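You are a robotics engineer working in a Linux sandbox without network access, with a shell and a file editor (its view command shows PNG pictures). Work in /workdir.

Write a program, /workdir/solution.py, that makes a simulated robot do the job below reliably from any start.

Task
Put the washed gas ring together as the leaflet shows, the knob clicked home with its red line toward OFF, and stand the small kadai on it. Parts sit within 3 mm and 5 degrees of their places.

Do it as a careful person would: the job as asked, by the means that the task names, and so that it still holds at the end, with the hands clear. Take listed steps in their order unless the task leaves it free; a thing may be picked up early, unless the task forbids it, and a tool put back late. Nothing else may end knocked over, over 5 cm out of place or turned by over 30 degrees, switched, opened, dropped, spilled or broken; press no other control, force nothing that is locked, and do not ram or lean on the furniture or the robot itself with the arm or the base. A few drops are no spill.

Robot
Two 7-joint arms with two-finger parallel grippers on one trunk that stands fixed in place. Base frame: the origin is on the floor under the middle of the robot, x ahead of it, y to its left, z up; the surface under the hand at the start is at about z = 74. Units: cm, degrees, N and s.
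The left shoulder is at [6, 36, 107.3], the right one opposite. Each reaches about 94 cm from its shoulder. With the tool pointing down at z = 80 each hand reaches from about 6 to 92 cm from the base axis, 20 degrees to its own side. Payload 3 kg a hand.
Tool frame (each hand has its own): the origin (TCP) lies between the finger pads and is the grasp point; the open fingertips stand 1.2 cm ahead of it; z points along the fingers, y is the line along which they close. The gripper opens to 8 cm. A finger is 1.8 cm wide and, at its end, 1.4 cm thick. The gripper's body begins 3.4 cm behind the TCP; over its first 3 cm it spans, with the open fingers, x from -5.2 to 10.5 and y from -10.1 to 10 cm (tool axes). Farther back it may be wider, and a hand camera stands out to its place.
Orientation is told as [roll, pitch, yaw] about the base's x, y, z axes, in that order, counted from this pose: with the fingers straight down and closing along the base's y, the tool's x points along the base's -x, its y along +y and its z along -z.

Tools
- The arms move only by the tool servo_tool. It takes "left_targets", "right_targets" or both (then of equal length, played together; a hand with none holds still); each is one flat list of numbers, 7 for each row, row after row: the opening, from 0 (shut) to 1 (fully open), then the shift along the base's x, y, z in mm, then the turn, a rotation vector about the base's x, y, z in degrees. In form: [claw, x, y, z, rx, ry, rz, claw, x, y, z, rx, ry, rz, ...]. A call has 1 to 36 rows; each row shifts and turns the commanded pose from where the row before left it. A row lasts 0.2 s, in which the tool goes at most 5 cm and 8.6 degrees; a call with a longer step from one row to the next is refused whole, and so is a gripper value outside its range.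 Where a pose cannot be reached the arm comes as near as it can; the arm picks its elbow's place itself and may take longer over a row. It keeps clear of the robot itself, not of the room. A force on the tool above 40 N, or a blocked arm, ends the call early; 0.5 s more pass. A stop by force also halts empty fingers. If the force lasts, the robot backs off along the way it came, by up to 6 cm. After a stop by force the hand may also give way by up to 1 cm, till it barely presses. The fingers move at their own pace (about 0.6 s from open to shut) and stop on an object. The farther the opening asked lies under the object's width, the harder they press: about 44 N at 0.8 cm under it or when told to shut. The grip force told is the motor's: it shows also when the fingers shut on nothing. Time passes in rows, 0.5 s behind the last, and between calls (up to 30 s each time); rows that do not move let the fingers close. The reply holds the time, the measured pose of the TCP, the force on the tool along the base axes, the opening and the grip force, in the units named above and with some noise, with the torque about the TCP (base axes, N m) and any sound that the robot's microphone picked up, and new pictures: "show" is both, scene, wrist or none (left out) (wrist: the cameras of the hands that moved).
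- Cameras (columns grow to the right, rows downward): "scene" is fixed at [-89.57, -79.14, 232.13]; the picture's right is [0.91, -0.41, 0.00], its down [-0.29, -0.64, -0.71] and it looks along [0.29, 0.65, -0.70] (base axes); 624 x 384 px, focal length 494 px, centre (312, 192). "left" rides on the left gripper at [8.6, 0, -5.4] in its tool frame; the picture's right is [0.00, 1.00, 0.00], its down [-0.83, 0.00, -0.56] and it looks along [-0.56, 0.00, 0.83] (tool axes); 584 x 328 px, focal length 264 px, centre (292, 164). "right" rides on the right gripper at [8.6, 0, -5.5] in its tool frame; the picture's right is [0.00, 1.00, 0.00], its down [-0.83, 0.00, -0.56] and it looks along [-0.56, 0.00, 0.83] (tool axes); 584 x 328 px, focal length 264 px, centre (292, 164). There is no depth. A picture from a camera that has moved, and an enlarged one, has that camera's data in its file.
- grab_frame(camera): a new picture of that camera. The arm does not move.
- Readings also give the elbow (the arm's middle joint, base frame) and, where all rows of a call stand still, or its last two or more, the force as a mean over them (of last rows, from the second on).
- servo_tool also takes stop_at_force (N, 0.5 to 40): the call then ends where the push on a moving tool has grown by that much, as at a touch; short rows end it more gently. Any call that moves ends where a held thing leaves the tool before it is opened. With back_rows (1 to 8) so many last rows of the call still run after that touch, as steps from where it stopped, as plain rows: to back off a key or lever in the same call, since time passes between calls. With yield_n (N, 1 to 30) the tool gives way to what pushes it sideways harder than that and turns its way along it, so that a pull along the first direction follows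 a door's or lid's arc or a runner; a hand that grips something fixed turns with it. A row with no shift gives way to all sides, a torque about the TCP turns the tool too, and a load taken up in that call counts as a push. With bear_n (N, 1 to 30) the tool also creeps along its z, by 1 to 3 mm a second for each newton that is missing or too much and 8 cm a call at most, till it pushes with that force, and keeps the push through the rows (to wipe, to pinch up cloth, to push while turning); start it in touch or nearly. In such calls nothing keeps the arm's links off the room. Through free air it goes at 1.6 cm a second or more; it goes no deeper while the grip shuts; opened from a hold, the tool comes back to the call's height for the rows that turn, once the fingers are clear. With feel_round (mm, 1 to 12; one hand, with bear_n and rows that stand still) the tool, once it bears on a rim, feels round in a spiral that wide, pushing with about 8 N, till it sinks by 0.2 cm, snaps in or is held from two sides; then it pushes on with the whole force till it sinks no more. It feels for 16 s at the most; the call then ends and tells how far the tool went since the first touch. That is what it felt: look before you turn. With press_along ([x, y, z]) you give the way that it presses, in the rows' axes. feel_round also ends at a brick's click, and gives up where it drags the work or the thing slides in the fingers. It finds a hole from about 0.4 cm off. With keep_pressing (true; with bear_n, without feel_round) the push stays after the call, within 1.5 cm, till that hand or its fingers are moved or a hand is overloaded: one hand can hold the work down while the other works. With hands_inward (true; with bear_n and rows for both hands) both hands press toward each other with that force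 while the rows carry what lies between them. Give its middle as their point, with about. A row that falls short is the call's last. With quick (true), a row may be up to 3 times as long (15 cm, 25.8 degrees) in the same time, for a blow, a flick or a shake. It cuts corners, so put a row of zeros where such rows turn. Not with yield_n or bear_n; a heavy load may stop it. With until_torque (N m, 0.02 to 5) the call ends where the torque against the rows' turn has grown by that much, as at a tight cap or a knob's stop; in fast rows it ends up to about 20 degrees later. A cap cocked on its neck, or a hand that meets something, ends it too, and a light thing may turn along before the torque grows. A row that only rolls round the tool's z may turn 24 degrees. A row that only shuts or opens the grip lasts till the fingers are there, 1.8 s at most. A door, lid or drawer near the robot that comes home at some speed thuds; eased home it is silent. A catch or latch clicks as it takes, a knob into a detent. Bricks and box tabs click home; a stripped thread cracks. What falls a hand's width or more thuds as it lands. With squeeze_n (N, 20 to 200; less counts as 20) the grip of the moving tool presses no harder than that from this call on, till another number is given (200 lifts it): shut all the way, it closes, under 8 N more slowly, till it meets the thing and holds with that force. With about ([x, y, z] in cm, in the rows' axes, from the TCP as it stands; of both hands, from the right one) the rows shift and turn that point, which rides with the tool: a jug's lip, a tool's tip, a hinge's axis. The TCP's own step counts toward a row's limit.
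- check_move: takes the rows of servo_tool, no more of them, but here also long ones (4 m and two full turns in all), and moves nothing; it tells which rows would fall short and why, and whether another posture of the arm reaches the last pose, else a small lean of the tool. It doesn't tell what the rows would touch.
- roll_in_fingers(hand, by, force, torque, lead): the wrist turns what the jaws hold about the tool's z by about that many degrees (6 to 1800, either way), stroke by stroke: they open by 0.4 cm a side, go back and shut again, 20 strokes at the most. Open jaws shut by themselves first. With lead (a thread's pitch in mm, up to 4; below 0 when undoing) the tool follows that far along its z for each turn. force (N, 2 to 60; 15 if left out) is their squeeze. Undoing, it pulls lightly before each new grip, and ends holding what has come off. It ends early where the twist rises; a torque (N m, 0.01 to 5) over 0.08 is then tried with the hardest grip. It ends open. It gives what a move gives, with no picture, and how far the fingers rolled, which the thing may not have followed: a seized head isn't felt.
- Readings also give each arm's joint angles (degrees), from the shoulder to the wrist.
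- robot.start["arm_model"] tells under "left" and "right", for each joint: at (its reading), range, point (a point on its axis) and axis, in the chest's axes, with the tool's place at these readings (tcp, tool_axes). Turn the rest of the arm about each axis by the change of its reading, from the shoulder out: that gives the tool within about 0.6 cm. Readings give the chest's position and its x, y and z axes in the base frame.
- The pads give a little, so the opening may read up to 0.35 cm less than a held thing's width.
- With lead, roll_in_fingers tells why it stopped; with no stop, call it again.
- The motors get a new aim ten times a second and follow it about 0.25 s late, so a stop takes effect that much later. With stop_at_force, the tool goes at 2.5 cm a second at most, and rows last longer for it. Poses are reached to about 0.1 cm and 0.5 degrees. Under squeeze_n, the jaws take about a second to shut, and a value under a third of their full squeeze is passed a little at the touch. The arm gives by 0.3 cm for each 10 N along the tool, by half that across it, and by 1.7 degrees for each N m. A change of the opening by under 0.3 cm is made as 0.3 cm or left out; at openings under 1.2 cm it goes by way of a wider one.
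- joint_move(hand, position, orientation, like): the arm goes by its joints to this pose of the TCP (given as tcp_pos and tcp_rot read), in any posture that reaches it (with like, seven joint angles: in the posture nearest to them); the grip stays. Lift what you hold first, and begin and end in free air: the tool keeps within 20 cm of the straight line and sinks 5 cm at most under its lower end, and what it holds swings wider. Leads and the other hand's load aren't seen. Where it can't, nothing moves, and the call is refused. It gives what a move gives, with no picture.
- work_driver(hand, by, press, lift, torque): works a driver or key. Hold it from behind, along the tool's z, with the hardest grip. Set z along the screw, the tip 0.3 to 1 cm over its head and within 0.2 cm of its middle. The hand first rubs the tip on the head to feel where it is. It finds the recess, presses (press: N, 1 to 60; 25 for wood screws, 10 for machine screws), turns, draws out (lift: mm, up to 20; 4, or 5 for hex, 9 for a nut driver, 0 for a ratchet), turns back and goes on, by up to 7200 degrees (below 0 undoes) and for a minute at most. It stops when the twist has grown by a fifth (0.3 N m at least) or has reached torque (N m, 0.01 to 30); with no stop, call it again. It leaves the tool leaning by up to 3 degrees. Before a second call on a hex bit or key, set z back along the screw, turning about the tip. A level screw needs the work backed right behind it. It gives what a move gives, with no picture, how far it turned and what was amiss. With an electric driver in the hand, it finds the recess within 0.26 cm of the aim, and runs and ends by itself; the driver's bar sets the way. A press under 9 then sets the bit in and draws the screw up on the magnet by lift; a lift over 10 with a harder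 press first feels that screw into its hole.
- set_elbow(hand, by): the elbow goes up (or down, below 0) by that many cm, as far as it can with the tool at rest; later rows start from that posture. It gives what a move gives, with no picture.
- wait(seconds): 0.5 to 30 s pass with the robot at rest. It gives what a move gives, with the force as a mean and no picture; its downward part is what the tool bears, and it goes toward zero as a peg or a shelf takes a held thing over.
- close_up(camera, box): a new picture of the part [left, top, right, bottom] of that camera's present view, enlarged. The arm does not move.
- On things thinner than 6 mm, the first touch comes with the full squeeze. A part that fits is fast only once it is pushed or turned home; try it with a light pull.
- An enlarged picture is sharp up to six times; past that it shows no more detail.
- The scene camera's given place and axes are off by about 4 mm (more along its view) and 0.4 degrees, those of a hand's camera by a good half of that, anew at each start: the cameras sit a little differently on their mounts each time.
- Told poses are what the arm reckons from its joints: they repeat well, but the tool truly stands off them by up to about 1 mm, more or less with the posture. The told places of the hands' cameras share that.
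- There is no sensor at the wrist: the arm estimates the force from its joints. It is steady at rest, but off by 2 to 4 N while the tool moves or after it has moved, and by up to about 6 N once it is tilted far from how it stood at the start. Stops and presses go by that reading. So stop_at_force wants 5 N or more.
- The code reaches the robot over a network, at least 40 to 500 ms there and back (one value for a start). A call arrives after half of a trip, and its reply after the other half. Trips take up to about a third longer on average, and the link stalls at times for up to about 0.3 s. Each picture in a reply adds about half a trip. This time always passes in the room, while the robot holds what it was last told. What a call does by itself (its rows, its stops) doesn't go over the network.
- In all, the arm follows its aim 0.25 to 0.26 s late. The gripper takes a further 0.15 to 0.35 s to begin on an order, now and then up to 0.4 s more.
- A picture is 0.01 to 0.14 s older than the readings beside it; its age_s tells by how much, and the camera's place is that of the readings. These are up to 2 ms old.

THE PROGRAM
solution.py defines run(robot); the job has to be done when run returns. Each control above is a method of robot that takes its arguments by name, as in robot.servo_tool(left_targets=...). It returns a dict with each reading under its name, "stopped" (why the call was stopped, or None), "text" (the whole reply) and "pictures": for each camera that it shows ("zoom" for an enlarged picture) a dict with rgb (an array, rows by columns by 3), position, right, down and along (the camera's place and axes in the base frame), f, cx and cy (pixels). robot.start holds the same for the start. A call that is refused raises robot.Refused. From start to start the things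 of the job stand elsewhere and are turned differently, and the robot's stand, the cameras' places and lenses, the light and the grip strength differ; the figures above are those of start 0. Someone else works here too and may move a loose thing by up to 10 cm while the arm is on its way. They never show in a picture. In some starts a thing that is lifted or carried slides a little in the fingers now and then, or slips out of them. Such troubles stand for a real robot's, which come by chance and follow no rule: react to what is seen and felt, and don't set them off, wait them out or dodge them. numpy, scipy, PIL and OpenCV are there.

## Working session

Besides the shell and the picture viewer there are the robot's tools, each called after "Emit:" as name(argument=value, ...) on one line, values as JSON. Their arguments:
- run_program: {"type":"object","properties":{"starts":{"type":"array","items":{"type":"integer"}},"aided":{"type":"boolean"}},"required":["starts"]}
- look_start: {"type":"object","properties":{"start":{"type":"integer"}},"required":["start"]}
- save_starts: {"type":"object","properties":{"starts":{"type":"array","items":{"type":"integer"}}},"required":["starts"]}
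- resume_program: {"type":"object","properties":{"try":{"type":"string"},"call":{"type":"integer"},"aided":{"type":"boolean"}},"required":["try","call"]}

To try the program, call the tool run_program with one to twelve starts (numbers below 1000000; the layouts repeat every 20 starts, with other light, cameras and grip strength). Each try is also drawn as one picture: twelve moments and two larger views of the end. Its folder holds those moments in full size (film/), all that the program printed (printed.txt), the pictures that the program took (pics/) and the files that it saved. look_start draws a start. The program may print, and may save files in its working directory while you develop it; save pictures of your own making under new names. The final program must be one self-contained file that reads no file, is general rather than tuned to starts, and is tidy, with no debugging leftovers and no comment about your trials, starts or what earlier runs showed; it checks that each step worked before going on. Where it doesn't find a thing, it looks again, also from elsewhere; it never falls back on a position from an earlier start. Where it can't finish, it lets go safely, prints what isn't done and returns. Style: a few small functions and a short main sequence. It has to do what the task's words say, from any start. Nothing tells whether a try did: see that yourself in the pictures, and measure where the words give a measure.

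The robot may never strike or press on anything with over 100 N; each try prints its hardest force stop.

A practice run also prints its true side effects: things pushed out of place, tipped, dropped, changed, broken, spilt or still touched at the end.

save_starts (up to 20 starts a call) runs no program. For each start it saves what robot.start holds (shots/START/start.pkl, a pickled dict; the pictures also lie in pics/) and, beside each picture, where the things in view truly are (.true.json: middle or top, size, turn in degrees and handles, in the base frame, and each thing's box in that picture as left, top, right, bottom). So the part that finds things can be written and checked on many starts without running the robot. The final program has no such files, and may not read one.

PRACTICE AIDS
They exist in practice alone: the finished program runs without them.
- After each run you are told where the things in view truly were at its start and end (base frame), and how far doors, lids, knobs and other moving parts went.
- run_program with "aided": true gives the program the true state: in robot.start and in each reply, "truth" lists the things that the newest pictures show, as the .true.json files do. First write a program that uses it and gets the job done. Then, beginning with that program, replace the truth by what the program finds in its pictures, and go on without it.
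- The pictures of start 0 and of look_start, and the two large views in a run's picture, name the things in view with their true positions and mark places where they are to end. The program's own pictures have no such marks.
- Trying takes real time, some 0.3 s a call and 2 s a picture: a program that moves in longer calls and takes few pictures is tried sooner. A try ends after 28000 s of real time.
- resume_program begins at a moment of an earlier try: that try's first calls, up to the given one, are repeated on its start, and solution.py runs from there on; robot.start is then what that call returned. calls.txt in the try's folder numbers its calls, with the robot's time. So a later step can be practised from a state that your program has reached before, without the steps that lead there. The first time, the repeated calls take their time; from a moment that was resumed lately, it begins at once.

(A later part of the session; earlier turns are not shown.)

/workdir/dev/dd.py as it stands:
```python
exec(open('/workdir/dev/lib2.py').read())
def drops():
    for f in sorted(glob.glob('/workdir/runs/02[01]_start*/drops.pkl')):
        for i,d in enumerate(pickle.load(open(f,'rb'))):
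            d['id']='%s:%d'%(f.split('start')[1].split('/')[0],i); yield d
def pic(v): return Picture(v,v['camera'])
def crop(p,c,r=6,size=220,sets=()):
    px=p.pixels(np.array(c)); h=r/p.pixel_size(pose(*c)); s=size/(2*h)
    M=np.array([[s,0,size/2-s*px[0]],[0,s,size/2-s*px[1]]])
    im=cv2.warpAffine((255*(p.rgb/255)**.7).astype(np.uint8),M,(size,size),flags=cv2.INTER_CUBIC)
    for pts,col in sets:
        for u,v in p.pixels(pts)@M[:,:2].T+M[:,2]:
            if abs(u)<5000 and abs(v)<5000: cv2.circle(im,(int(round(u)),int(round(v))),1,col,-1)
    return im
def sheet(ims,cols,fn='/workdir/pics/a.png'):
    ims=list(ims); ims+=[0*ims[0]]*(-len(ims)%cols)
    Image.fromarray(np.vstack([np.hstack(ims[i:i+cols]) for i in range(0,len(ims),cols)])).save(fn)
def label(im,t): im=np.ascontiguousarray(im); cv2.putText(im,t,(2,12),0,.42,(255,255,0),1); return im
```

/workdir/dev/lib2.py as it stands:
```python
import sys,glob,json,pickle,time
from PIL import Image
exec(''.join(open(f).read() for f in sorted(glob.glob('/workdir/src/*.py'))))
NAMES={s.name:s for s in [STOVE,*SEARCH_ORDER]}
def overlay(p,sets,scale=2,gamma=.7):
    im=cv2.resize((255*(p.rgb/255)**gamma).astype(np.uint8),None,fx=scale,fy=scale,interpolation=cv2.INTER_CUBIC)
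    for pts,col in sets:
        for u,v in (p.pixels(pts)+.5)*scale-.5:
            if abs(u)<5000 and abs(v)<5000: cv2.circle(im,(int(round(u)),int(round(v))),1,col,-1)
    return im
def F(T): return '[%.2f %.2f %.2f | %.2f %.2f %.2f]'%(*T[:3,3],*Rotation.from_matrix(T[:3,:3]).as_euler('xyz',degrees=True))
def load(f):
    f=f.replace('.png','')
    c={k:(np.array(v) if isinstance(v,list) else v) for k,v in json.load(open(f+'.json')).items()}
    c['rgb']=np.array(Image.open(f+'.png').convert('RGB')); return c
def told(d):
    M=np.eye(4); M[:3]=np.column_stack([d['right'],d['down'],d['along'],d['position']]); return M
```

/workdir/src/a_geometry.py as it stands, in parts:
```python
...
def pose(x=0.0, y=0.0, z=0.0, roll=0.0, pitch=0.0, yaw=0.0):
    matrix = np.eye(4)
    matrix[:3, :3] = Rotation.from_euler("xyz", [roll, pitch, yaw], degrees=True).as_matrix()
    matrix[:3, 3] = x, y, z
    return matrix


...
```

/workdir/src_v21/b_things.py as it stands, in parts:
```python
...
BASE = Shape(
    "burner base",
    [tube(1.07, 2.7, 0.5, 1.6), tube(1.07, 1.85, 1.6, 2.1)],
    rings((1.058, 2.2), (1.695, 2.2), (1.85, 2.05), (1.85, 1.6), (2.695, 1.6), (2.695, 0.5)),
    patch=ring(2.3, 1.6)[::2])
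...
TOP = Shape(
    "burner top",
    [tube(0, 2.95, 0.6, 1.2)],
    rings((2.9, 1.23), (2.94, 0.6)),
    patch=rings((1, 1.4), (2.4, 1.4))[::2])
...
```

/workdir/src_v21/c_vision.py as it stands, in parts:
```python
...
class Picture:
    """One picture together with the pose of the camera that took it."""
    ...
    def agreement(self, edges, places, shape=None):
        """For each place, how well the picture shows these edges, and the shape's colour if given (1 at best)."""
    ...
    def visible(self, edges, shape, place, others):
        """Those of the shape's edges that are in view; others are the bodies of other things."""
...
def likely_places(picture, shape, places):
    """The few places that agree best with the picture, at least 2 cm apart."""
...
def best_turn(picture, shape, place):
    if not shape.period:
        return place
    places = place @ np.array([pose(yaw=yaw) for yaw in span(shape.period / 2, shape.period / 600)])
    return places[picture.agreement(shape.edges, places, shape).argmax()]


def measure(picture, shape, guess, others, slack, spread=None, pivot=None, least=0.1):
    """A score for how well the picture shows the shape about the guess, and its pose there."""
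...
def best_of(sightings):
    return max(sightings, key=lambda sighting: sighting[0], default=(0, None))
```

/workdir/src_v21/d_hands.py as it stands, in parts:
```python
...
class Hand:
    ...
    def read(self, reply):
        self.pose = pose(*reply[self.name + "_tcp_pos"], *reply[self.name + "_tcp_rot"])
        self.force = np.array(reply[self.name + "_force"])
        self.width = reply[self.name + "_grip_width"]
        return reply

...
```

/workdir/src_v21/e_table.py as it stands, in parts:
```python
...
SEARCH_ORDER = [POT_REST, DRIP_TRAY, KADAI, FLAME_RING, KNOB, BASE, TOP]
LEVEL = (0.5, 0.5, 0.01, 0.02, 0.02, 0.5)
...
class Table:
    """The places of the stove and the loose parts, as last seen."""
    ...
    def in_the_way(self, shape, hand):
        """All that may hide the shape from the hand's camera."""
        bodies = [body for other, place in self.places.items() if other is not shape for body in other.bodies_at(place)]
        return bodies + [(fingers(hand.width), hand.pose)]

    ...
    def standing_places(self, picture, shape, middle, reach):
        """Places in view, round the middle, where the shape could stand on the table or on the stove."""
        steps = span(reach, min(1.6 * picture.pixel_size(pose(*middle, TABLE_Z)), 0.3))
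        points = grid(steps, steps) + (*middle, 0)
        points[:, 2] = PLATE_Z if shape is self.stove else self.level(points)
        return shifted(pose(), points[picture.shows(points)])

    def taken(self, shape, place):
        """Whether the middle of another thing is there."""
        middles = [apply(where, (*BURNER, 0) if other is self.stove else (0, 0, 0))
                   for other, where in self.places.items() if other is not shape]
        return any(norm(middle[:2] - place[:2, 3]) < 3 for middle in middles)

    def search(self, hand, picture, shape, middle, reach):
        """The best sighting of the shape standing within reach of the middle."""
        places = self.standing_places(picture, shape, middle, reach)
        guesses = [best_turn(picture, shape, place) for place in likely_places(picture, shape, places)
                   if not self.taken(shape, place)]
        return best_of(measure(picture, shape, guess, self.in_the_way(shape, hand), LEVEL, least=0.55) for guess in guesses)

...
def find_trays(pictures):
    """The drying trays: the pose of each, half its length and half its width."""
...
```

```bash
cd /workdir && ls -d runs/019* ; for r in runs/019_start10 runs/019_start12; do grep -E "survey|trays" $r/printed.txt | head -12 | cut -c1-150; done; ls runs/019_start10/pics | head; cat runs/019_start10/pics/$(ls runs/019_start10/pics | grep json | head -1); du -sh runs; df -h /workdir | tail -1
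```

```text
runs/019_start0
runs/019_start1
runs/019_start10
runs/019_start11
runs/019_start12
runs/019_start4
runs/019_start5
runs/019_start7
runs/019_start8
runs/019_start9
   8.8 #5 trays [('[55.61 54.48 74.00 | 0.0 0.0 86.8]', 28.0, 35.5), ('[57.50 -5.75 74.00 | 0.0 0.0 90.0]', 28.0, 35.5)]
   8.8 #5 survey stove [44.76 17.44 80.00 | 0.0 -0.0 6.7] err [ 0.07 -0.26  0.  ] yaw 0.7 truetilt 0
   8.8 #5 survey pot rest [62.95 50.71 74.40 | 0.0 0.0 42.0] err [-0.05 -0.19 -0.  ] yaw -0.0 truetilt 0
   8.8 #5 survey drip tray [46.85 60.40 74.40 | 0.0 -0.0 0.0] err [ 0.15 -0.1   0.  ] yaw 0.0 truetilt 0
   8.8 #5 survey kadai [65.44 -6.02 74.40 | 0.0 -0.0 0.1] err [ 0.04 -0.12  0.  ] yaw 0.1 truetilt 0
   8.8 #5 survey flame ring [44.90 -3.14 74.40 | -0.0 0.0 0.0] err [-0.   -0.04 -0.  ] yaw 0.0 truetilt 0
   8.8 #5 survey knob [43.69 -16.68 74.40 | -0.0 0.0 -180.0] err [-0.01 -0.18 -0.  ] yaw 4.0 truetilt 0
   8.8 #5 survey burner base [51.86 -9.01 74.40 | -0.0 -0.0 0.0] err [ -0.04 -11.91   0.  ] yaw 0.0 truetilt 0
   8.8 #5 survey burner top [52.15 3.14 74.40 | -0.0 0.0 -0.0] err [ 0.25 12.24 -0.  ] yaw 0.0 truetilt 0
   7.3 #6 trays [('[51.69 54.21 74.00 | 0.0 0.0 87.8]', 27.7, 35.9), ('[52.98 -7.88 74.00 | 0.0 0.0 85.9]', 28.6, 35.8)]
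   7.3 #6 survey stove [47.03 17.50 80.00 | 0.0 -0.0 10.2] err [ 0.15  0.04 -0.  ] yaw 0.2 truetilt 0
   7.3 #6 survey pot rest [58.98 50.34 74.40 | 0.0 0.0 42.9] err [ 0.08  0.04 -0.  ] yaw -0.1 truetilt 0
   7.3 #6 survey drip tray [42.72 59.81 74.40 | 0.0 0.0 -0.0] err [ 0.22  0.01 -0.  ] yaw 0.0 truetilt 0
   7.3 #6 survey kadai [60.95 -8.80 74.40 | 0.0 0.0 -4.1] err [ 0.15 -0.1  -0.  ] yaw -0.1 truetilt 0
   7.3 #6 survey flame ring [40.73 -4.31 74.40 | 0.0 0.0 -0.0] err [ 0.23  0.19 -0.  ] yaw 0.0 truetilt 0
   7.3 #6 survey knob [45.88 -19.49 74.40 | 0.0 -0.0 -128.4] err [ 0.08 -0.19 -0.  ] yaw 2.6 truetilt 0
   7.3 #6 survey burner base [47.55 -10.64 74.40 | -0.0 0.0 -0.0] err [ -0.35 -11.64  -0.  ] yaw 0.0 truetilt 0
   7.3 #6 survey burner top [48.07 0.91 74.40 | 0.0 -0.0 -0.0] err [ 0.97 11.81 -0.  ] yaw 0.0 truetilt 0
000_left.json
000_left.png
000_right.json
000_right.png
000_scene.json
000_scene.png
005_left.json
005_left.png
006_right.json
006_right.png
{"position": [47.38, 26.39, 106.99], "right": [0.0, 1.0, -0.0013], "down": [0.8261, 0.0007, 0.5636], "along": [0.5636, -0.001, -0.8261], "f": 264.2, "cx": 292.0, "cy": 164.0, "age_s": 0.03}3.7G	runs
/dev/vda        252G  5.1G   77G   7% /
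```

```bash
cd /workdir && cat > dev/sv.py <<'E'
exec(open('/workdir/dev/dd.py').read())
import re,os
class R_:
    def __init__(s,st): s.start=st
def surveys():
    seen=set()
    for r in sorted(glob.glob('/workdir/runs/0*_start*'),reverse=True):
        n=int(r.split('start')[1])
        if n in seen or not os.path.exists('/workdir/shots/%d/start.pkl'%n) or not os.path.exists(r+'/printed.txt'): continue
        txt=open(r+'/printed.txt').read(); truth={}
        for m in re.finditer(r'survey (.*?) \[(\S+) (\S+) (\S+) \|.*?\] err \[(.*?)\]',txt):
            truth.setdefault(m[1],np.array([float(m[i]) for i in (2,3,4)])-np.array(m[5].split(),float))
        fs=sorted(glob.glob(r+'/pics/*.json'))[3:5]
        if len(truth)<7 or int(r.split('/')[-1][:3])<14: continue
        seen.add(n); st=pickle.load(open('/workdir/shots/%d/start.pkl'%n,'rb')); hands=[]; pics=[]
        for f in fs:
            name='left' if 'left' in f else 'right'; h=Hand(R_(st),name); d=load(f[:-5])
            h.pose=told(d)@inv(told(st['pictures'][name]))@h.pose; hands.append(h); pics.append(dict(d,camera=h.pose@h.mount,hand=h.pose,width=h.width,name=name))
        yield n,pics,truth
if __name__=='__main__':
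    pickle.dump(sorted(surveys(),key=lambda x:x[0]),open('/workdir/dev/surveys.pkl','wb'))
E
python3 dev/sv.py; cat > dev/s2.py <<'E'
exec(open('/workdir/dev/dd.py').read())
ims=[]
for n,vs,truth in pickle.load(open('/workdir/dev/surveys.pkl','rb')):
    ps=[pic(v) for v in vs]; t=Table(); t.trays=find_trays(ps); row=[]
    for at in ('burner base','burner top','flame ring'):
      if at not in truth: continue
      for s in (BASE,TOP):
        sc=max(t.search(Hd_,p,s,truth[at][:2],.8)[0] for p,v in zip(ps,vs) for Hd_ in [type('H',(),dict(pose=v['hand'],width=8))])
        row.append('%s@%s %.2f'%(s.name[-4:],at[-4:],sc))
      p=min(ps,key=lambda p:norm(p.camera[:2,3]-truth[at][:2]))
      if at!='flame ring': ims.append(label(crop(p,truth[at]+(0,0,1),r=5,size=120),str(n)))
    print(n,*row)
sheet(ims,10)
E
python3 dev/s2.py
```

```text
0 base@base 0.70  top@base 0.77 base@ top 0.64  top@ top 0.87 base@ring 0.14  top@ring 0.19
1 base@base 0.74  top@base 0.72 base@ top 0.37  top@ top 0.81 base@ring 0.15  top@ring 0.22
2 base@base 0.73  top@base 0.74 base@ top 0.51  top@ top 0.83 base@ring 0.54  top@ring 0.90
3 base@base 0.73  top@base 0.80 base@ top 0.28  top@ top 0.67 base@ring 0.14  top@ring 0.20
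4 base@base 0.73  top@base 0.85 base@ top 0.27  top@ top 0.77 base@ring 0.12  top@ring 0.19
5 base@base 0.70  top@base 0.76 base@ top 0.58  top@ top 0.86 base@ring 0.16  top@ring 0.26
6 base@base 0.67  top@base 0.82 base@ top 0.25  top@ top 0.77 base@ring 0.17  top@ring 0.19
7 base@base 0.71  top@base 0.78 base@ top 0.36  top@ top 0.84 base@ring 0.11  top@ring 0.19
8 base@base 0.77  top@base 0.77 base@ top 0.21  top@ top 0.72 base@ring 0.17  top@ring 0.19
9 base@base 0.74  top@base 0.78 base@ top 0.50  top@ top 0.00 base@ring 0.18  top@ring 0.15
10 base@base 0.68  top@base 0.78 base@ top 0.86  top@ top 0.92 base@ring 0.52  top@ring 0.90
11 base@base 0.78  top@base 0.77 base@ top 0.24  top@ top 0.76 base@ring 0.16  top@ring 0.23
12 base@base 0.72  top@base 0.75 base@ top 0.79  top@ top 0.89 base@ring 0.41  top@ring 0.72
13 base@base 0.72  top@base 0.74 base@ top 0.88  top@ top 0.92 base@ring 0.37  top@ring 0.66
14 base@base 0.75  top@base 0.77 base@ top 0.34  top@ top 0.81 base@ring 0.16  top@ring 0.19
15 base@base 0.69  top@base 0.73 base@ top 0.70  top@ top 0.86 base@ring 0.80  top@ring 0.92
16 base@base 0.76  top@base 0.76 base@ top 0.53  top@ top 0.85 base@ring 0.16  top@ring 0.23
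17 base@base 0.70  top@base 0.86 base@ top 0.29  top@ top 0.86 base@ring 0.17  top@ring 0.27
18 base@base 0.67  top@base 0.72 base@ top 0.60  top@ top 0.87 base@ring 0.15  top@ring 0.18
```

View /workdir/pics/a.png

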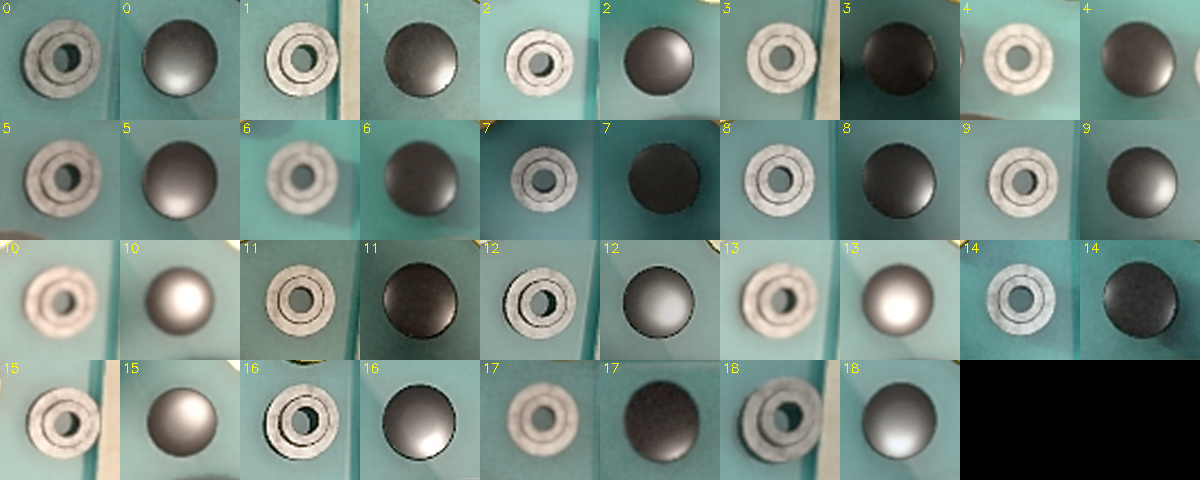

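```bash
cd /workdir && cat > dev/s3.py <<'E'
exec(open('/workdir/dev/dd.py').read())
def regrain(p,mode):
    gx, gy = np.gradient(p.soft, axis=(1, 0))
    xx, yy, xy = (gx * gx).sum(2), (gy * gy).sum(2), (gx * gy).sum(2)
    st=np.sqrt(xx+yy); k,eps,rel=mode
    if not k: return p
    r=cv2.morphologyEx(st,cv2.MORPH_TOPHAT,cv2.getStructuringElement(cv2.MORPH_ELLIPSE,(k,k))) if k>3 else np.maximum(st-cv2.GaussianBlur(st,(0,0),k),0)
    w=r*r/(r*r+eps+rel*st*st)
    p.grain = cv2.GaussianBlur(np.dstack([xx - yy, 2 * xy]) * (w/(xx + yy + 1e-6))[..., None], (0, 0), 1.0); return p
if __name__=='__main__':
  S=pickle.load(open('/workdir/dev/surveys.pkl','rb'))
  for mode in [(0,0,0),(5,.02,0),(7,.02,0),(7,.04,0),(5,.005,.02),(7,.02,.05),(2,.01,0),(3,.01,0)]:
    M=[]
    for n,vs,truth in S:
        if n==9: continue
        ps=[regrain(pic(v),mode) for v in vs]; t=Table(); t.trays=find_trays(ps); row=[]
        for at in ('burner base','burner top'):
          for s in (BASE,TOP):
            row.append(max(t.search(Hd_,p,s,truth[at][:2],.8)[0] for p,v in zip(ps,vs) for Hd_ in [type('H',(),dict(pose=v['hand'],width=8))]))
        M.append(row)
    M=np.array(M); print(mode,'bb',M[:,0].min().round(2),M[:,0].mean().round(2),'b@t max',M[:,2].max().round(2),'margin',np.sort(M[:,0]-M[:,2])[:4].round(2),'tt min',M[:,3].min().round(2))
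E
python3 dev/s3.py
```

```text
(0, 0, 0) bb 0.67 0.72 b@t max 0.88 margin [-0.18 -0.16 -0.07 -0.01] tt min 0.67
(5, 0.02, 0) bb 0.54 0.64 b@t max 0.53 margin [0.   0.07 0.21 0.23] tt min 0.56
(7, 0.02, 0) bb 0.58 0.68 b@t max 0.67 margin [-0.06 -0.    0.18  0.22] tt min 0.6
(7, 0.04, 0) bb 0.54 0.65 b@t max 0.63 margin [-0.05  0.01  0.19  0.2 ] tt min 0.56
(5, 0.005, 0.02) bb 0.54 0.64 b@t max 0.45 margin [0.1  0.15 0.24 0.25] tt min 0.58
(7, 0.02, 0.05) bb 0.52 0.62 b@t max 0.51 margin [0.04 0.09 0.2  0.23] tt min 0.55
(2, 0.01, 0) bb 0.39 0.46 b@t max 0.55 margin [-0.16 -0.08  0.1   0.12] tt min 0.46
(3, 0.01, 0) bb 0.4 0.45 b@t max 0.61 margin [-0.21 -0.13  0.08  0.08] tt min 0.5
```

```bash
cd /workdir && ls -la runs/*/log.pkl | awk '{print $5,$9}' | awk '$1>1000' | head -30; cat > dev/s4.py <<'E'
exec(open('/workdir/dev/s3.py').read().split("if __name__")[0])
S=pickle.load(open('/workdir/dev/surveys.pkl','rb'))
modes=[(0,0,0),(5,.005,.02),(5,.002,.04),(5,.001,.06),(5,.005,.05),(5,.01,.03)]
for mode in modes:
    M=[]
    for n,vs,truth in S:
        if n not in (0,2,5,6,10,12,13,15,16,17,18): continue
        ps=[regrain(pic(v),mode) for v in vs]; t=Table(); t.trays=find_trays(ps); row=[]
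        for at in ('burner base','burner top'):
          for s in (BASE,TOP):
            row.append(max(t.search(Hd_,p,s,truth[at][:2],.8)[0] for p,v in zip(ps,vs) for Hd_ in [type('H',(),dict(pose=v['hand'],width=8))]))
        M.append(row)
    M=np.array(M); print(mode,'bb',M[:,0].min().round(2),M[:,0].mean().round(2),'b@t max',M[:,2].max().round(2),'margin',np.sort(M[:,0]-M[:,2])[:4].round(2),'tt min',M[:,3].min().round(2))
R={}
for f in glob.glob('/workdir/runs/01[67]*/log.pkl'):
    for e in pickle.load(open(f,'rb')):
        s=NAMES[e['name']]; p=Picture(e['full'],e['camera']); ed=p.visible(e.get('sharp',s.sharp),s,e['place'],e['others'])
        if len(ed)>10: R.setdefault(s.name,[]).append([regrain(p,m).agreement(ed,e['place'][None])[0] for m in modes])
for n,r in R.items(): r=np.array(r); print('%-12s'%n,len(r),'min',r.min(0).round(2),'med',np.median(r,0).round(2))
E
python3 dev/s4.py
```

```text
32205950 runs/005_start17/log.pkl
31630908 runs/005_start3/log.pkl
31630911 runs/005_start4/log.pkl
31630911 runs/005_start8/log.pkl
2303459 runs/010_start1/log.pkl
5755070 runs/011_start1/log.pkl
74789147 runs/012_start0/log.pkl
93198308 runs/012_start1/log.pkl
93198308 runs/012_start5/log.pkl
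93198308 runs/012_start9/log.pkl
60979594 runs/013_start1/log.pkl
75937459 runs/014_start0/log.pkl
14959998 runs/014_start2/log.pkl
173730298 runs/014_start3/log.pkl
83989733 runs/014_start4/log.pkl
41421935 runs/015_start1/log.pkl
41421921 runs/015_start3/log.pkl
64431243 runs/016_start0/log.pkl
87443898 runs/016_start2/log.pkl
141516528 runs/016_start3/log.pkl
74786131 runs/016_start4/log.pkl
60980140 runs/016_start5/log.pkl
95496960 runs/016_start6/log.pkl
78441191 runs/017_start3/log.pkl
60017240 runs/017_start4/log.pkl
57713914 runs/017_start5/log.pkl
18449608 runs/017_start6/log.pkl
106073353 runs/017_start7/log.pkl
63472229 runs/017_start8/log.pkl
17298830 runs/018_start4/log.pkl
(0, 0, 0) bb 0.67 0.7 b@t max 0.88 margin [-0.18 -0.16 -0.07 -0.01] tt min 0.77
(5, 0.005, 0.02) bb 0.54 0.61 b@t max 0.45 margin [0.1  0.15 0.24 0.25] tt min 0.6
(5, 0.002, 0.04) bb 0.52 0.59 b@t max 0.39 margin [0.14 0.19 0.25 0.27] tt min 0.56
(5, 0.001, 0.06) bb 0.49 0.56 b@t max 0.35 margin [0.15 0.2  0.24 0.26] tt min 0.52
(5, 0.005, 0.05) bb 0.49 0.56 b@t max 0.37 margin [0.14 0.19 0.23 0.26] tt min 0.53
(5, 0.01, 0.03) bb 0.51 0.58 b@t max 0.41 margin [0.11 0.17 0.24 0.27] tt min 0.56
drip tray    79 min [0.59 0.52 0.5  0.47 0.47 0.48] med [0.71 0.65 0.62 0.59 0.6  0.62]
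stove        85 min [0.43 0.38 0.36 0.35 0.35 0.36] med [0.64 0.54 0.52 0.5  0.5  0.51]
burner base  91 min [0.49 0.4  0.39 0.37 0.37 0.38] med [0.66 0.6  0.59 0.56 0.56 0.57]
flame ring   72 min [0.69 0.58 0.55 0.51 0.52 0.54] med [0.84 0.69 0.65 0.61 0.62 0.65]
burner top   72 min [0.58 0.48 0.45 0.43 0.43 0.45] med [0.77 0.62 0.59 0.56 0.56 0.58]
pot rest     80 min [0.48 0.38 0.37 0.35 0.36 0.37] med [0.75 0.64 0.61 0.58 0.58 0.61]
knob         181 min [0.58 0.45 0.41 0.38 0.39 0.41] med [0.72 0.59 0.56 0.52 0.54 0.56]
kadai        129 min [0.47 0.07 0.06 0.05 0.05 0.06] med [0.76 0.62 0.6  0.57 0.57 0.59]
```

```bash
cd /workdir && cat dev/fp.py; cat > dev/s5.py <<'E'
exec(open('/workdir/dev/s3.py').read().split("if __name__")[0])
S=pickle.load(open('/workdir/dev/surveys.pkl','rb'))
for mode in [(0,0,0),(5,.002,.04)]:
    R={}
    for n,vs,truth in S:
        if n in (1,4,9,11,14): continue
        ps=[regrain(pic(v),mode) for v in vs]; t=Table(); t.trays=find_trays(ps)
        for s in [t.stove]+SEARCH_ORDER:
            if s.name not in truth: continue
            res=[]
            for p,v in zip(ps,vs):
                h=type('H',(),dict(pose=v['hand'],width=8))
                for g in likely_places(p,s,t.standing_places(p,s,p.camera[:2,3],50)):
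                    if t.taken(s,g): continue
                    res.append(measure(p,s,best_turn(p,s,g),t.in_the_way(s,h),LEVEL,least=.55))
            good=[r for r in res if norm(r[1][:2,3]-truth[s.name][:2])<1.5]; bad=[r for r in res if norm(r[1][:2,3]-truth[s.name][:2])>=2.5]
            R.setdefault(s.name,[]).append((best_of(good)[0],best_of(bad)[0],n))
            if good: t.places[s]=best_of(good)[1]
    print(mode)
    for k,r in R.items(): r=np.array(r); print('  %-12s true'%k,np.sort(r[:,0])[:4].round(2),'false',np.sort(r[:,1])[-4:].round(2),'margin',np.sort(r[:,0]-r[:,1])[:3].round(2))
E
python3 dev/s5.py
```

```text
exec(open('dev/lib2.py').read())
np.set_printoptions(suppress=True,precision=2)
R={}
for f in sorted(glob.glob('runs/%s_*/log.pkl'%sys.argv[1])):
    L=pickle.load(open(f,'rb')); truth={}
    for i,e in enumerate(L):
        sh=NAMES[e['name']]
        if e['truth'] is not None: truth[sh]=e['truth'][0]
        if STOVE not in truth or sh is STOVE or e['opening']==0: continue
        k=[s.part for s in STEPS].index(sh)
        if distance(truth[STOVE]@STEPS[k].seat,e['truth'][0])>.4: continue
        p=Picture(e['full'],e['camera']); oth=e['others']
        for j in [k]+([k+1] if k<6 else [])+([6] if k==4 else []):
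            st=STEPS[j]; g=truth[STOVE]@st.seat if j!=k else e['place']
            sc,P=best_of(measure(p,st.part,g,oth,FREE,sp) for sp in (None,SPREAD[FREE]))
            R.setdefault((k,sh.name,st.part.name),[]).append([sc,(P[2,3]-g[2,3]),tilt_of(P)])
for k in sorted(R): print(k,np.array(R[k]).T)
(0, 0, 0)
  stove        true [0.66 0.68 0.69 0.7 ] false [0.38 0.38 0.38 0.47] margin [0.25 0.34 0.36]
  pot rest     true [0.64 0.66 0.66 0.67] false [0.5  0.5  0.52 0.53] margin [0.16 0.19 0.19]
  drip tray    true [0.7  0.71 0.72 0.73] false [0.48 0.48 0.49 0.51] margin [0.22 0.27 0.27]
  kadai        true [0.7  0.73 0.74 0.74] false [0.56 0.58 0.58 0.61] margin [0.09 0.16 0.25]
  flame ring   true [0.91 0.91 0.91 0.91] false [0.51 0.51 0.53 0.54] margin [0.38 0.4  0.4 ]
  knob         true [0.54 0.6  0.6  0.61] false [0.37 0.38 0.4  0.41] margin [0.21 0.21 0.26]
  burner base  true [0.67 0.67 0.68 0.69] false [0.69 0.79 0.86 0.88] margin [-0.18 -0.16 -0.07]
  burner top   true [0.67 0.72 0.77 0.83] false [0.5  0.53 0.53 0.59] margin [0.08 0.29 0.31]
(5, 0.002, 0.04)
  stove        true [0.57 0.57 0.59 0.59] false [0.19 0.21 0.29 0.31] margin [0.29 0.35 0.4 ]
  pot rest     true [0.49 0.54 0.57 0.57] false [0.28 0.29 0.29 0.3 ] margin [0.24 0.26 0.3 ]
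  drip tray    true [0.52 0.52 0.53 0.55] false [0.27 0.27 0.27 0.29] margin [0.27 0.27 0.29]
  kadai        true [0.52 0.56 0.57 0.58] false [0.32 0.36 0.37 0.38] margin [0.17 0.27 0.29]
  flame ring   true [0.66 0.68 0.68 0.69] false [0.38 0.38 0.39 0.39] margin [0.28 0.32 0.32]
  knob         true [0.41 0.44 0.44 0.46] false [0.25 0.25 0.29 0.3 ] margin [0.14 0.19 0.21]
  burner base  true [0.51 0.53 0.55 0.56] false [0.38 0.38 0.39 0.41] margin [0.14 0.16 0.19]
  burner top   true [0.55 0.56 0.61 0.64] false [0.42 0.43 0.47 0.52] margin [0.03 0.2  0.22]
```

```bash
cd /workdir && cat dev/h2.py | head -40; python3 - <<'E'
import json,glob
import numpy as np
for n in range(20):
    T={}
    for f in glob.glob('shots/%d/pics/*.true.json'%n):
        d=json.load(open(f)); d=d['things'] if isinstance(d,dict) and 'things' in d else d
        for t in d: T[t['name']]=t
    if n==0: print(list(T)); print([t for k,t in T.items() if 'leaf' in k])
    print(n,*['%s %s %.0f'%(k.split()[0][:5],np.round(t['centre'][:2]).astype(int).tolist(),t['yaw']) for k,t in sorted(T.items()) if any(w in k for w in('leaf','single','drying','napkin'))])
E
```

```text
__name__='x'
exec(open('dev/h1.py').read())
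def climb(p,edges,guess,spread,pivot,pen=0.05):
    places=guess[None]
    for scale,count in ((1,8000),(.3,4000),(.1,4000)):
        changes=RANDOM.normal(size=(count,6))*spread*scale*RANDOM.uniform(.3,1.2,(count,1))**2
        moves=shifted(pose(),changes[:,:3]); moves[:,:3,:3]=Rotation.from_rotvec(changes[:,3:],degrees=True).as_matrix()
        places=pivot@moves@inv(pivot)@places[RANDOM.integers(len(places),size=count)]
        places=places[np.argsort(p.agreement(edges,places)-pen*norm(places[:,:3,3]-guess[:3,3],axis=1))[-40:]]
    return places[-1]
C=cases(['013_*','014_start[234]','015_*']); rng=np.random.default_rng(1); R={}
for run,i,sh,T,e in C:
    p=Picture(e['full'],e['camera']); z=Picture(e['zoom'],e['camera']); H=e['hand']
    flat=sh in(KADAI,POT_REST)
    sl=(.2,.04,.2,.3,1,.3 if flat else 2)
    for slide in (0,0,1,1,1,2):
        prior=H@pose(*(rng.normal(size=3)*(.04,.03,.04)))@(pose(rng.normal()*.3*slide,0,rng.uniform(0,.7)*slide,pitch=rng.normal()*3*slide) if slide else pose())@inv(H)@T
        ed=p.visible(sh.edges,sh,prior,e['others']); t=time.time()
        g=climb(p,ed,prior,np.array((.7,.1,.8,.6,10,sl[5]*1.5)),H)
        sc,P=measure(p,sh,g,e['others'],sl,H)
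        P=z.fit(z.visible(sh.sharp,sh,P,e['others']),P,sl,H)
        d=H[:3,:3].T@(P[:3,3]-T[:3,3])
        R.setdefault((sh.name,slide),[]).append([*d,tilt_of(P),sc,time.time()-t])
        if norm(d)>.33: print(run,i,sh.name,slide,d.round(2),'%.1f'%tilt_of(P),'%.2f'%sc)
np.set_printoptions(suppress=True,precision=2)
for k in sorted(R): print(*k,len(R[k]),np.mean(R[k],0),np.std(R[k],0)[:4],'minscore %.2f'%np.min(R[k],0)[4])
['single gas ring', 'round drip tray', 'grey burner base', 'brass flame ring', 'black burner top', 'four prong pot rest', 'small aluminium kadai', 'teal drying tray', 'yellow napkin']
[]Traceback (most recent call last):
  File "<stdin>", line 9, in <module>
KeyError: 'yaw'
```

```bash
cd /workdir && grep -l "roll=-90\|roll=90\|90 \* side\|90\*side\|90\*h" dev/*.py; cat dev/u2.py | head -50; python3 - <<'E'
import json,glob
import numpy as np
for n in range(20):
    T={}
    for f in glob.glob('shots/%d/pics/*.true.json'%n):
        d=json.load(open(f)); d=d['things'] if isinstance(d,dict) and 'things' in d else d
        for t in d: T[t['name']]=t
    print(n,*['%s %s %s'%(k.split()[0][:5],np.round(t['centre'][:2]).astype(int).tolist(),t.get('yaw','')) for k,t in sorted(T.items()) if any(w in k for w in('leaf','single','drying','napkin'))])
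print([t for k,t in T.items() if 'leaf' in k])
E
```

```text
exec(open('dev/lib2.py').read())
from scipy.optimize import minimize
np.set_printoptions(suppress=True,precision=3)
fs=sorted(glob.glob('runs/018_start4/u*.pkl'))
INIT={'burner base':[(2.695,.5),(2.2,0),(1.2,0),(1.06,.15)],'flame ring':[(2.89,.02),(2.05,0),(1.91,.15)],'burner top':[(2.94,.6),(1.8,.15),(1.65,0)],'knob':[(1.89,0),(.5,0),(.35,.15)]}
ims=[]
for k in range(4):
    es=[pickle.load(open(f,'rb')) for f in fs[3*k:3*k+3]]; zs=[Picture(e,e['camera']) for e in es]; name=es[0]['name']; R=np.array(INIT[name],float)
    Ps=[e['place'] for e in es]
    for it in range(4):
        ed=rings(*R) if it else rings(R[0])
        Ps=[z.fit(ed,z.climb(ed,P,(.3,.3,.05,.3,.3,0)) if it==0 else P,(.3,.3,.05,.3,.3,.1)) for z,P in zip(zs,Ps)]
        for j in range(1,len(R)):
            g=grid(span(.12,.01)+R[j,0],[R[j,1]] if INIT[name][j][1]==0 else span(.1,.02)+R[j,1])[:,:2]
            sc=[sum(z.agreement(ring(r,h),P[None])[0] for z,P in zip(zs,Ps)) for r,h in g]
            R[j]=g[np.argmax(sc)]
    print(name,R.tolist(),[ (P[:3,3]-e['place'][:3,3]).round(2) for P,e in zip(Ps,es)])
    ims+= [overlay(z,[(apply(P,rings(*R)[:,0]),(255,0,255))],1.2,.55)[:,120:-120] for z,P in zip(zs,Ps)]
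Image.fromarray(np.vstack([np.hstack(ims[i::3]) for i in range(1,3)])).save('pics/a.png')
0 singl [50, 29] -90.0 teal [47, -1] -90.0 yello [66, -31] 
1 blue [45, 49] -91.0 gas [78, 18] -90.0 singl [53, 17] 92.0 teal [48, -13] -88.0 yello [66, -41] 
2 singl [67, 18] -80.0 teal [62, -12] -90.0
3 blue [51, 46] -88.0 gas [83, 13] -90.0 singl [53, 13] -100.0 teal [52, -19] -94.0
4 gas [78, 12] -89.0 singl [46, 12] -82.0 teal [47, -17] -90.0 yello [66, -46] 
5 blue [48, 63] -91.0 gas [78, 28] -90.0 singl [43, 28] -88.0 teal [46, -1] -91.0
6 blue [47, 43] -93.0 gas [78, 14] -91.0 singl [45, 13] -96.0 teal [47, -17] -90.0 yello [66, -46] 
7 gas [93, 8] -90.0 singl [66, 8] -101.0 teal [62, -22] -90.0 yello [81, -51] 
8 blue [45, 45] -88.0 gas [78, 13] -90.0 singl [51, 14] -83.0 teal [48, -16] -87.0 yello [66, -46] 
9 blue [51, 52] -97.0 gas [81, 9] -90.0 singl [57, 18] -176.0 teal [52, -12] -90.0 yello [71, -41] 
10 blue [56, 55] -93.0 gas [88, 20] -92.0 singl [54, 23] -84.0 teal [57, -6] -90.0
11 blue [47, 44] -93.0 gas [78, 13] -90.0 singl [46, 13] 101.0 teal [47, -18] -95.0 yello [66, -46] 
12 blue [52, 54] -92.0 gas [83, 23] -90.0 singl [56, 23] -80.0 teal [53, -8] -94.0 yello [71, -36] 
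13 blue [51, 58] -86.0 gas [83, 31] -88.0 singl [56, 28] -85.0 teal [52, -2] -91.0 yello [71, -31] 
14 blue [47, 38] -90.0 gas [78, 13] -90.0 singl [44, 8] -88.0 teal [48, -20] -88.0 yello [66, -51] 
15 singl [60, 24] -91.0 teal [62, -7] -90.0 yello [81, -36] 
16 gas [78, 21] -88.0 singl [48, 23] -82.0 teal [47, -8] -88.0 yello [66, -36] 
17 blue [46, 42] -86.0 gas [78, 15] -86.0 singl [47, 12] -84.0 teal [47, -17] -89.0 yello [66, -46] 
18 blue [47, 61] -91.0 gas [77, 28] -88.0 singl [49, 27] -90.0 teal [47, -2] -90.0 yello [66, -31] 
19 blue [51, 53] -93.0 gas [83, 26] -86.0 singl [54, 23] -86.0 teal [52, -7] -90.0 yello [71, -36] 
[{'name': 'gas ring leaflet', 'centre': [82.9, 26.0, 87.3], 'size': [42.0, 19.3, 26.5], 'yaw': -86.0, 'tilt': 0, 'foot_top_z': [74.0, 100.5], 'box': [138, 212, 410, 328]}]
```

```bash
cd /workdir && cat dev/u1.py; cut -c1-170 runs/018_start4/printed.txt | grep -v "see\|survey" | head -30
```

```text
exec(open('dev/lib2.py').read())
ims=[]
for f in sorted(glob.glob('runs/018_start4/u*.pkl')):
    e=pickle.load(open(f,'rb')); z=Picture(e,e['camera']); sh=NAMES[e['name']]
    ims.append(overlay(z,[(apply(e['place'],sh.sharp[:,0]),(255,0,255))] if len(sys.argv)>1 else [],1.6,.55)[:,170:-170])
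Image.fromarray(np.vstack([np.hstack(ims[i::3]) for i in range(3)])).save('pics/a.png')
   8.7 #6 trays [('[47.79 42.67 74.00 | 0.0 0.0 87.9]', 28.5, 35.7), ('[47.00 -16.75 74.00 | 0.0 0.0 90.0]', 28.0, 35.5)]
  17.1 #8 grip burner base left [42.36 -13.03 76.10 | -0.0 -0.0 -50.0] seat [49.17 12.63 81.20 | -0.0 0.0 8.3] clear 0.7
  32.7 #17    open 0 w 5.18 F [ 0.5 -0.7 -1.2]
  34.8 #22    check right hand would fall short: row 3, 4, 5, 6 (row 3: the arm would meet the other arm; short by 1.1 cm and 2.0 degrees; no clear posture reaches the la
reach True False
t: 63.9
left_tcp_pos: [47.99, -0.02, 104.04]
left_tcp_rot: [-90.0, 45.0, -0.3]
left_force: [2.6, 0.1, -2.6]
left_mean force: [2.54, 0.02, -2.53]
left_ft_torque: [-0.46, 0.0, -0.32]
left_grip_width: 5.18
left_grasp_force: 42.0
left_joint angles: [6.5, 5.9, 16.0, 138.9, 107.6, 76.1, -12.1]
left_elbow: [16.8, 32.48, 137.91]
right_tcp_pos: [51.3, -6.61, 107.19]
right_tcp_rot: [60.3, -35.5, 44.2]
right_force: [0.9, 0.8, -3.2]
right_mean force: [0.91, 0.82, -3.18]
right_ft_torque: [0.21, 0.3, 0.13]
right_grip_width: 8.0
right_grasp_force: 0.0
right_joint angles: [126.6, -21.1, -106.9, 121.8, 49.3, 70.3, -70.5]
right_elbow: [20.5, -42.21, 135.9]
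chest position: [-0.01, -0.01, 107.31]
chest axes: [[1.0, 0.0, 0.0], [0.0, 1.0, 0.0], [0.0, 0.0, 1.0]]
  88.6 #40    feel off [-0.01  0.    0.03] F [ 0.1 -1.7 -1.9]
  90.0 #41    open 6.8 w 6.78 F [ 0.1 -1.6 -1.3]
 102.1 #46 grip flame ring right [34.70 -8.77 75.90 | 0.0 0.0 30.0] seat [49.17 12.63 82.80 | -0.0 0.0 8.3] clear 0.6
 108.3 #51 grip flame ring right [34.43 -8.59 75.82 | -0.0 0.0 35.3] seat [49.17 12.63 82.80 | -0.0 0.0 8.3] clear 0.6
```

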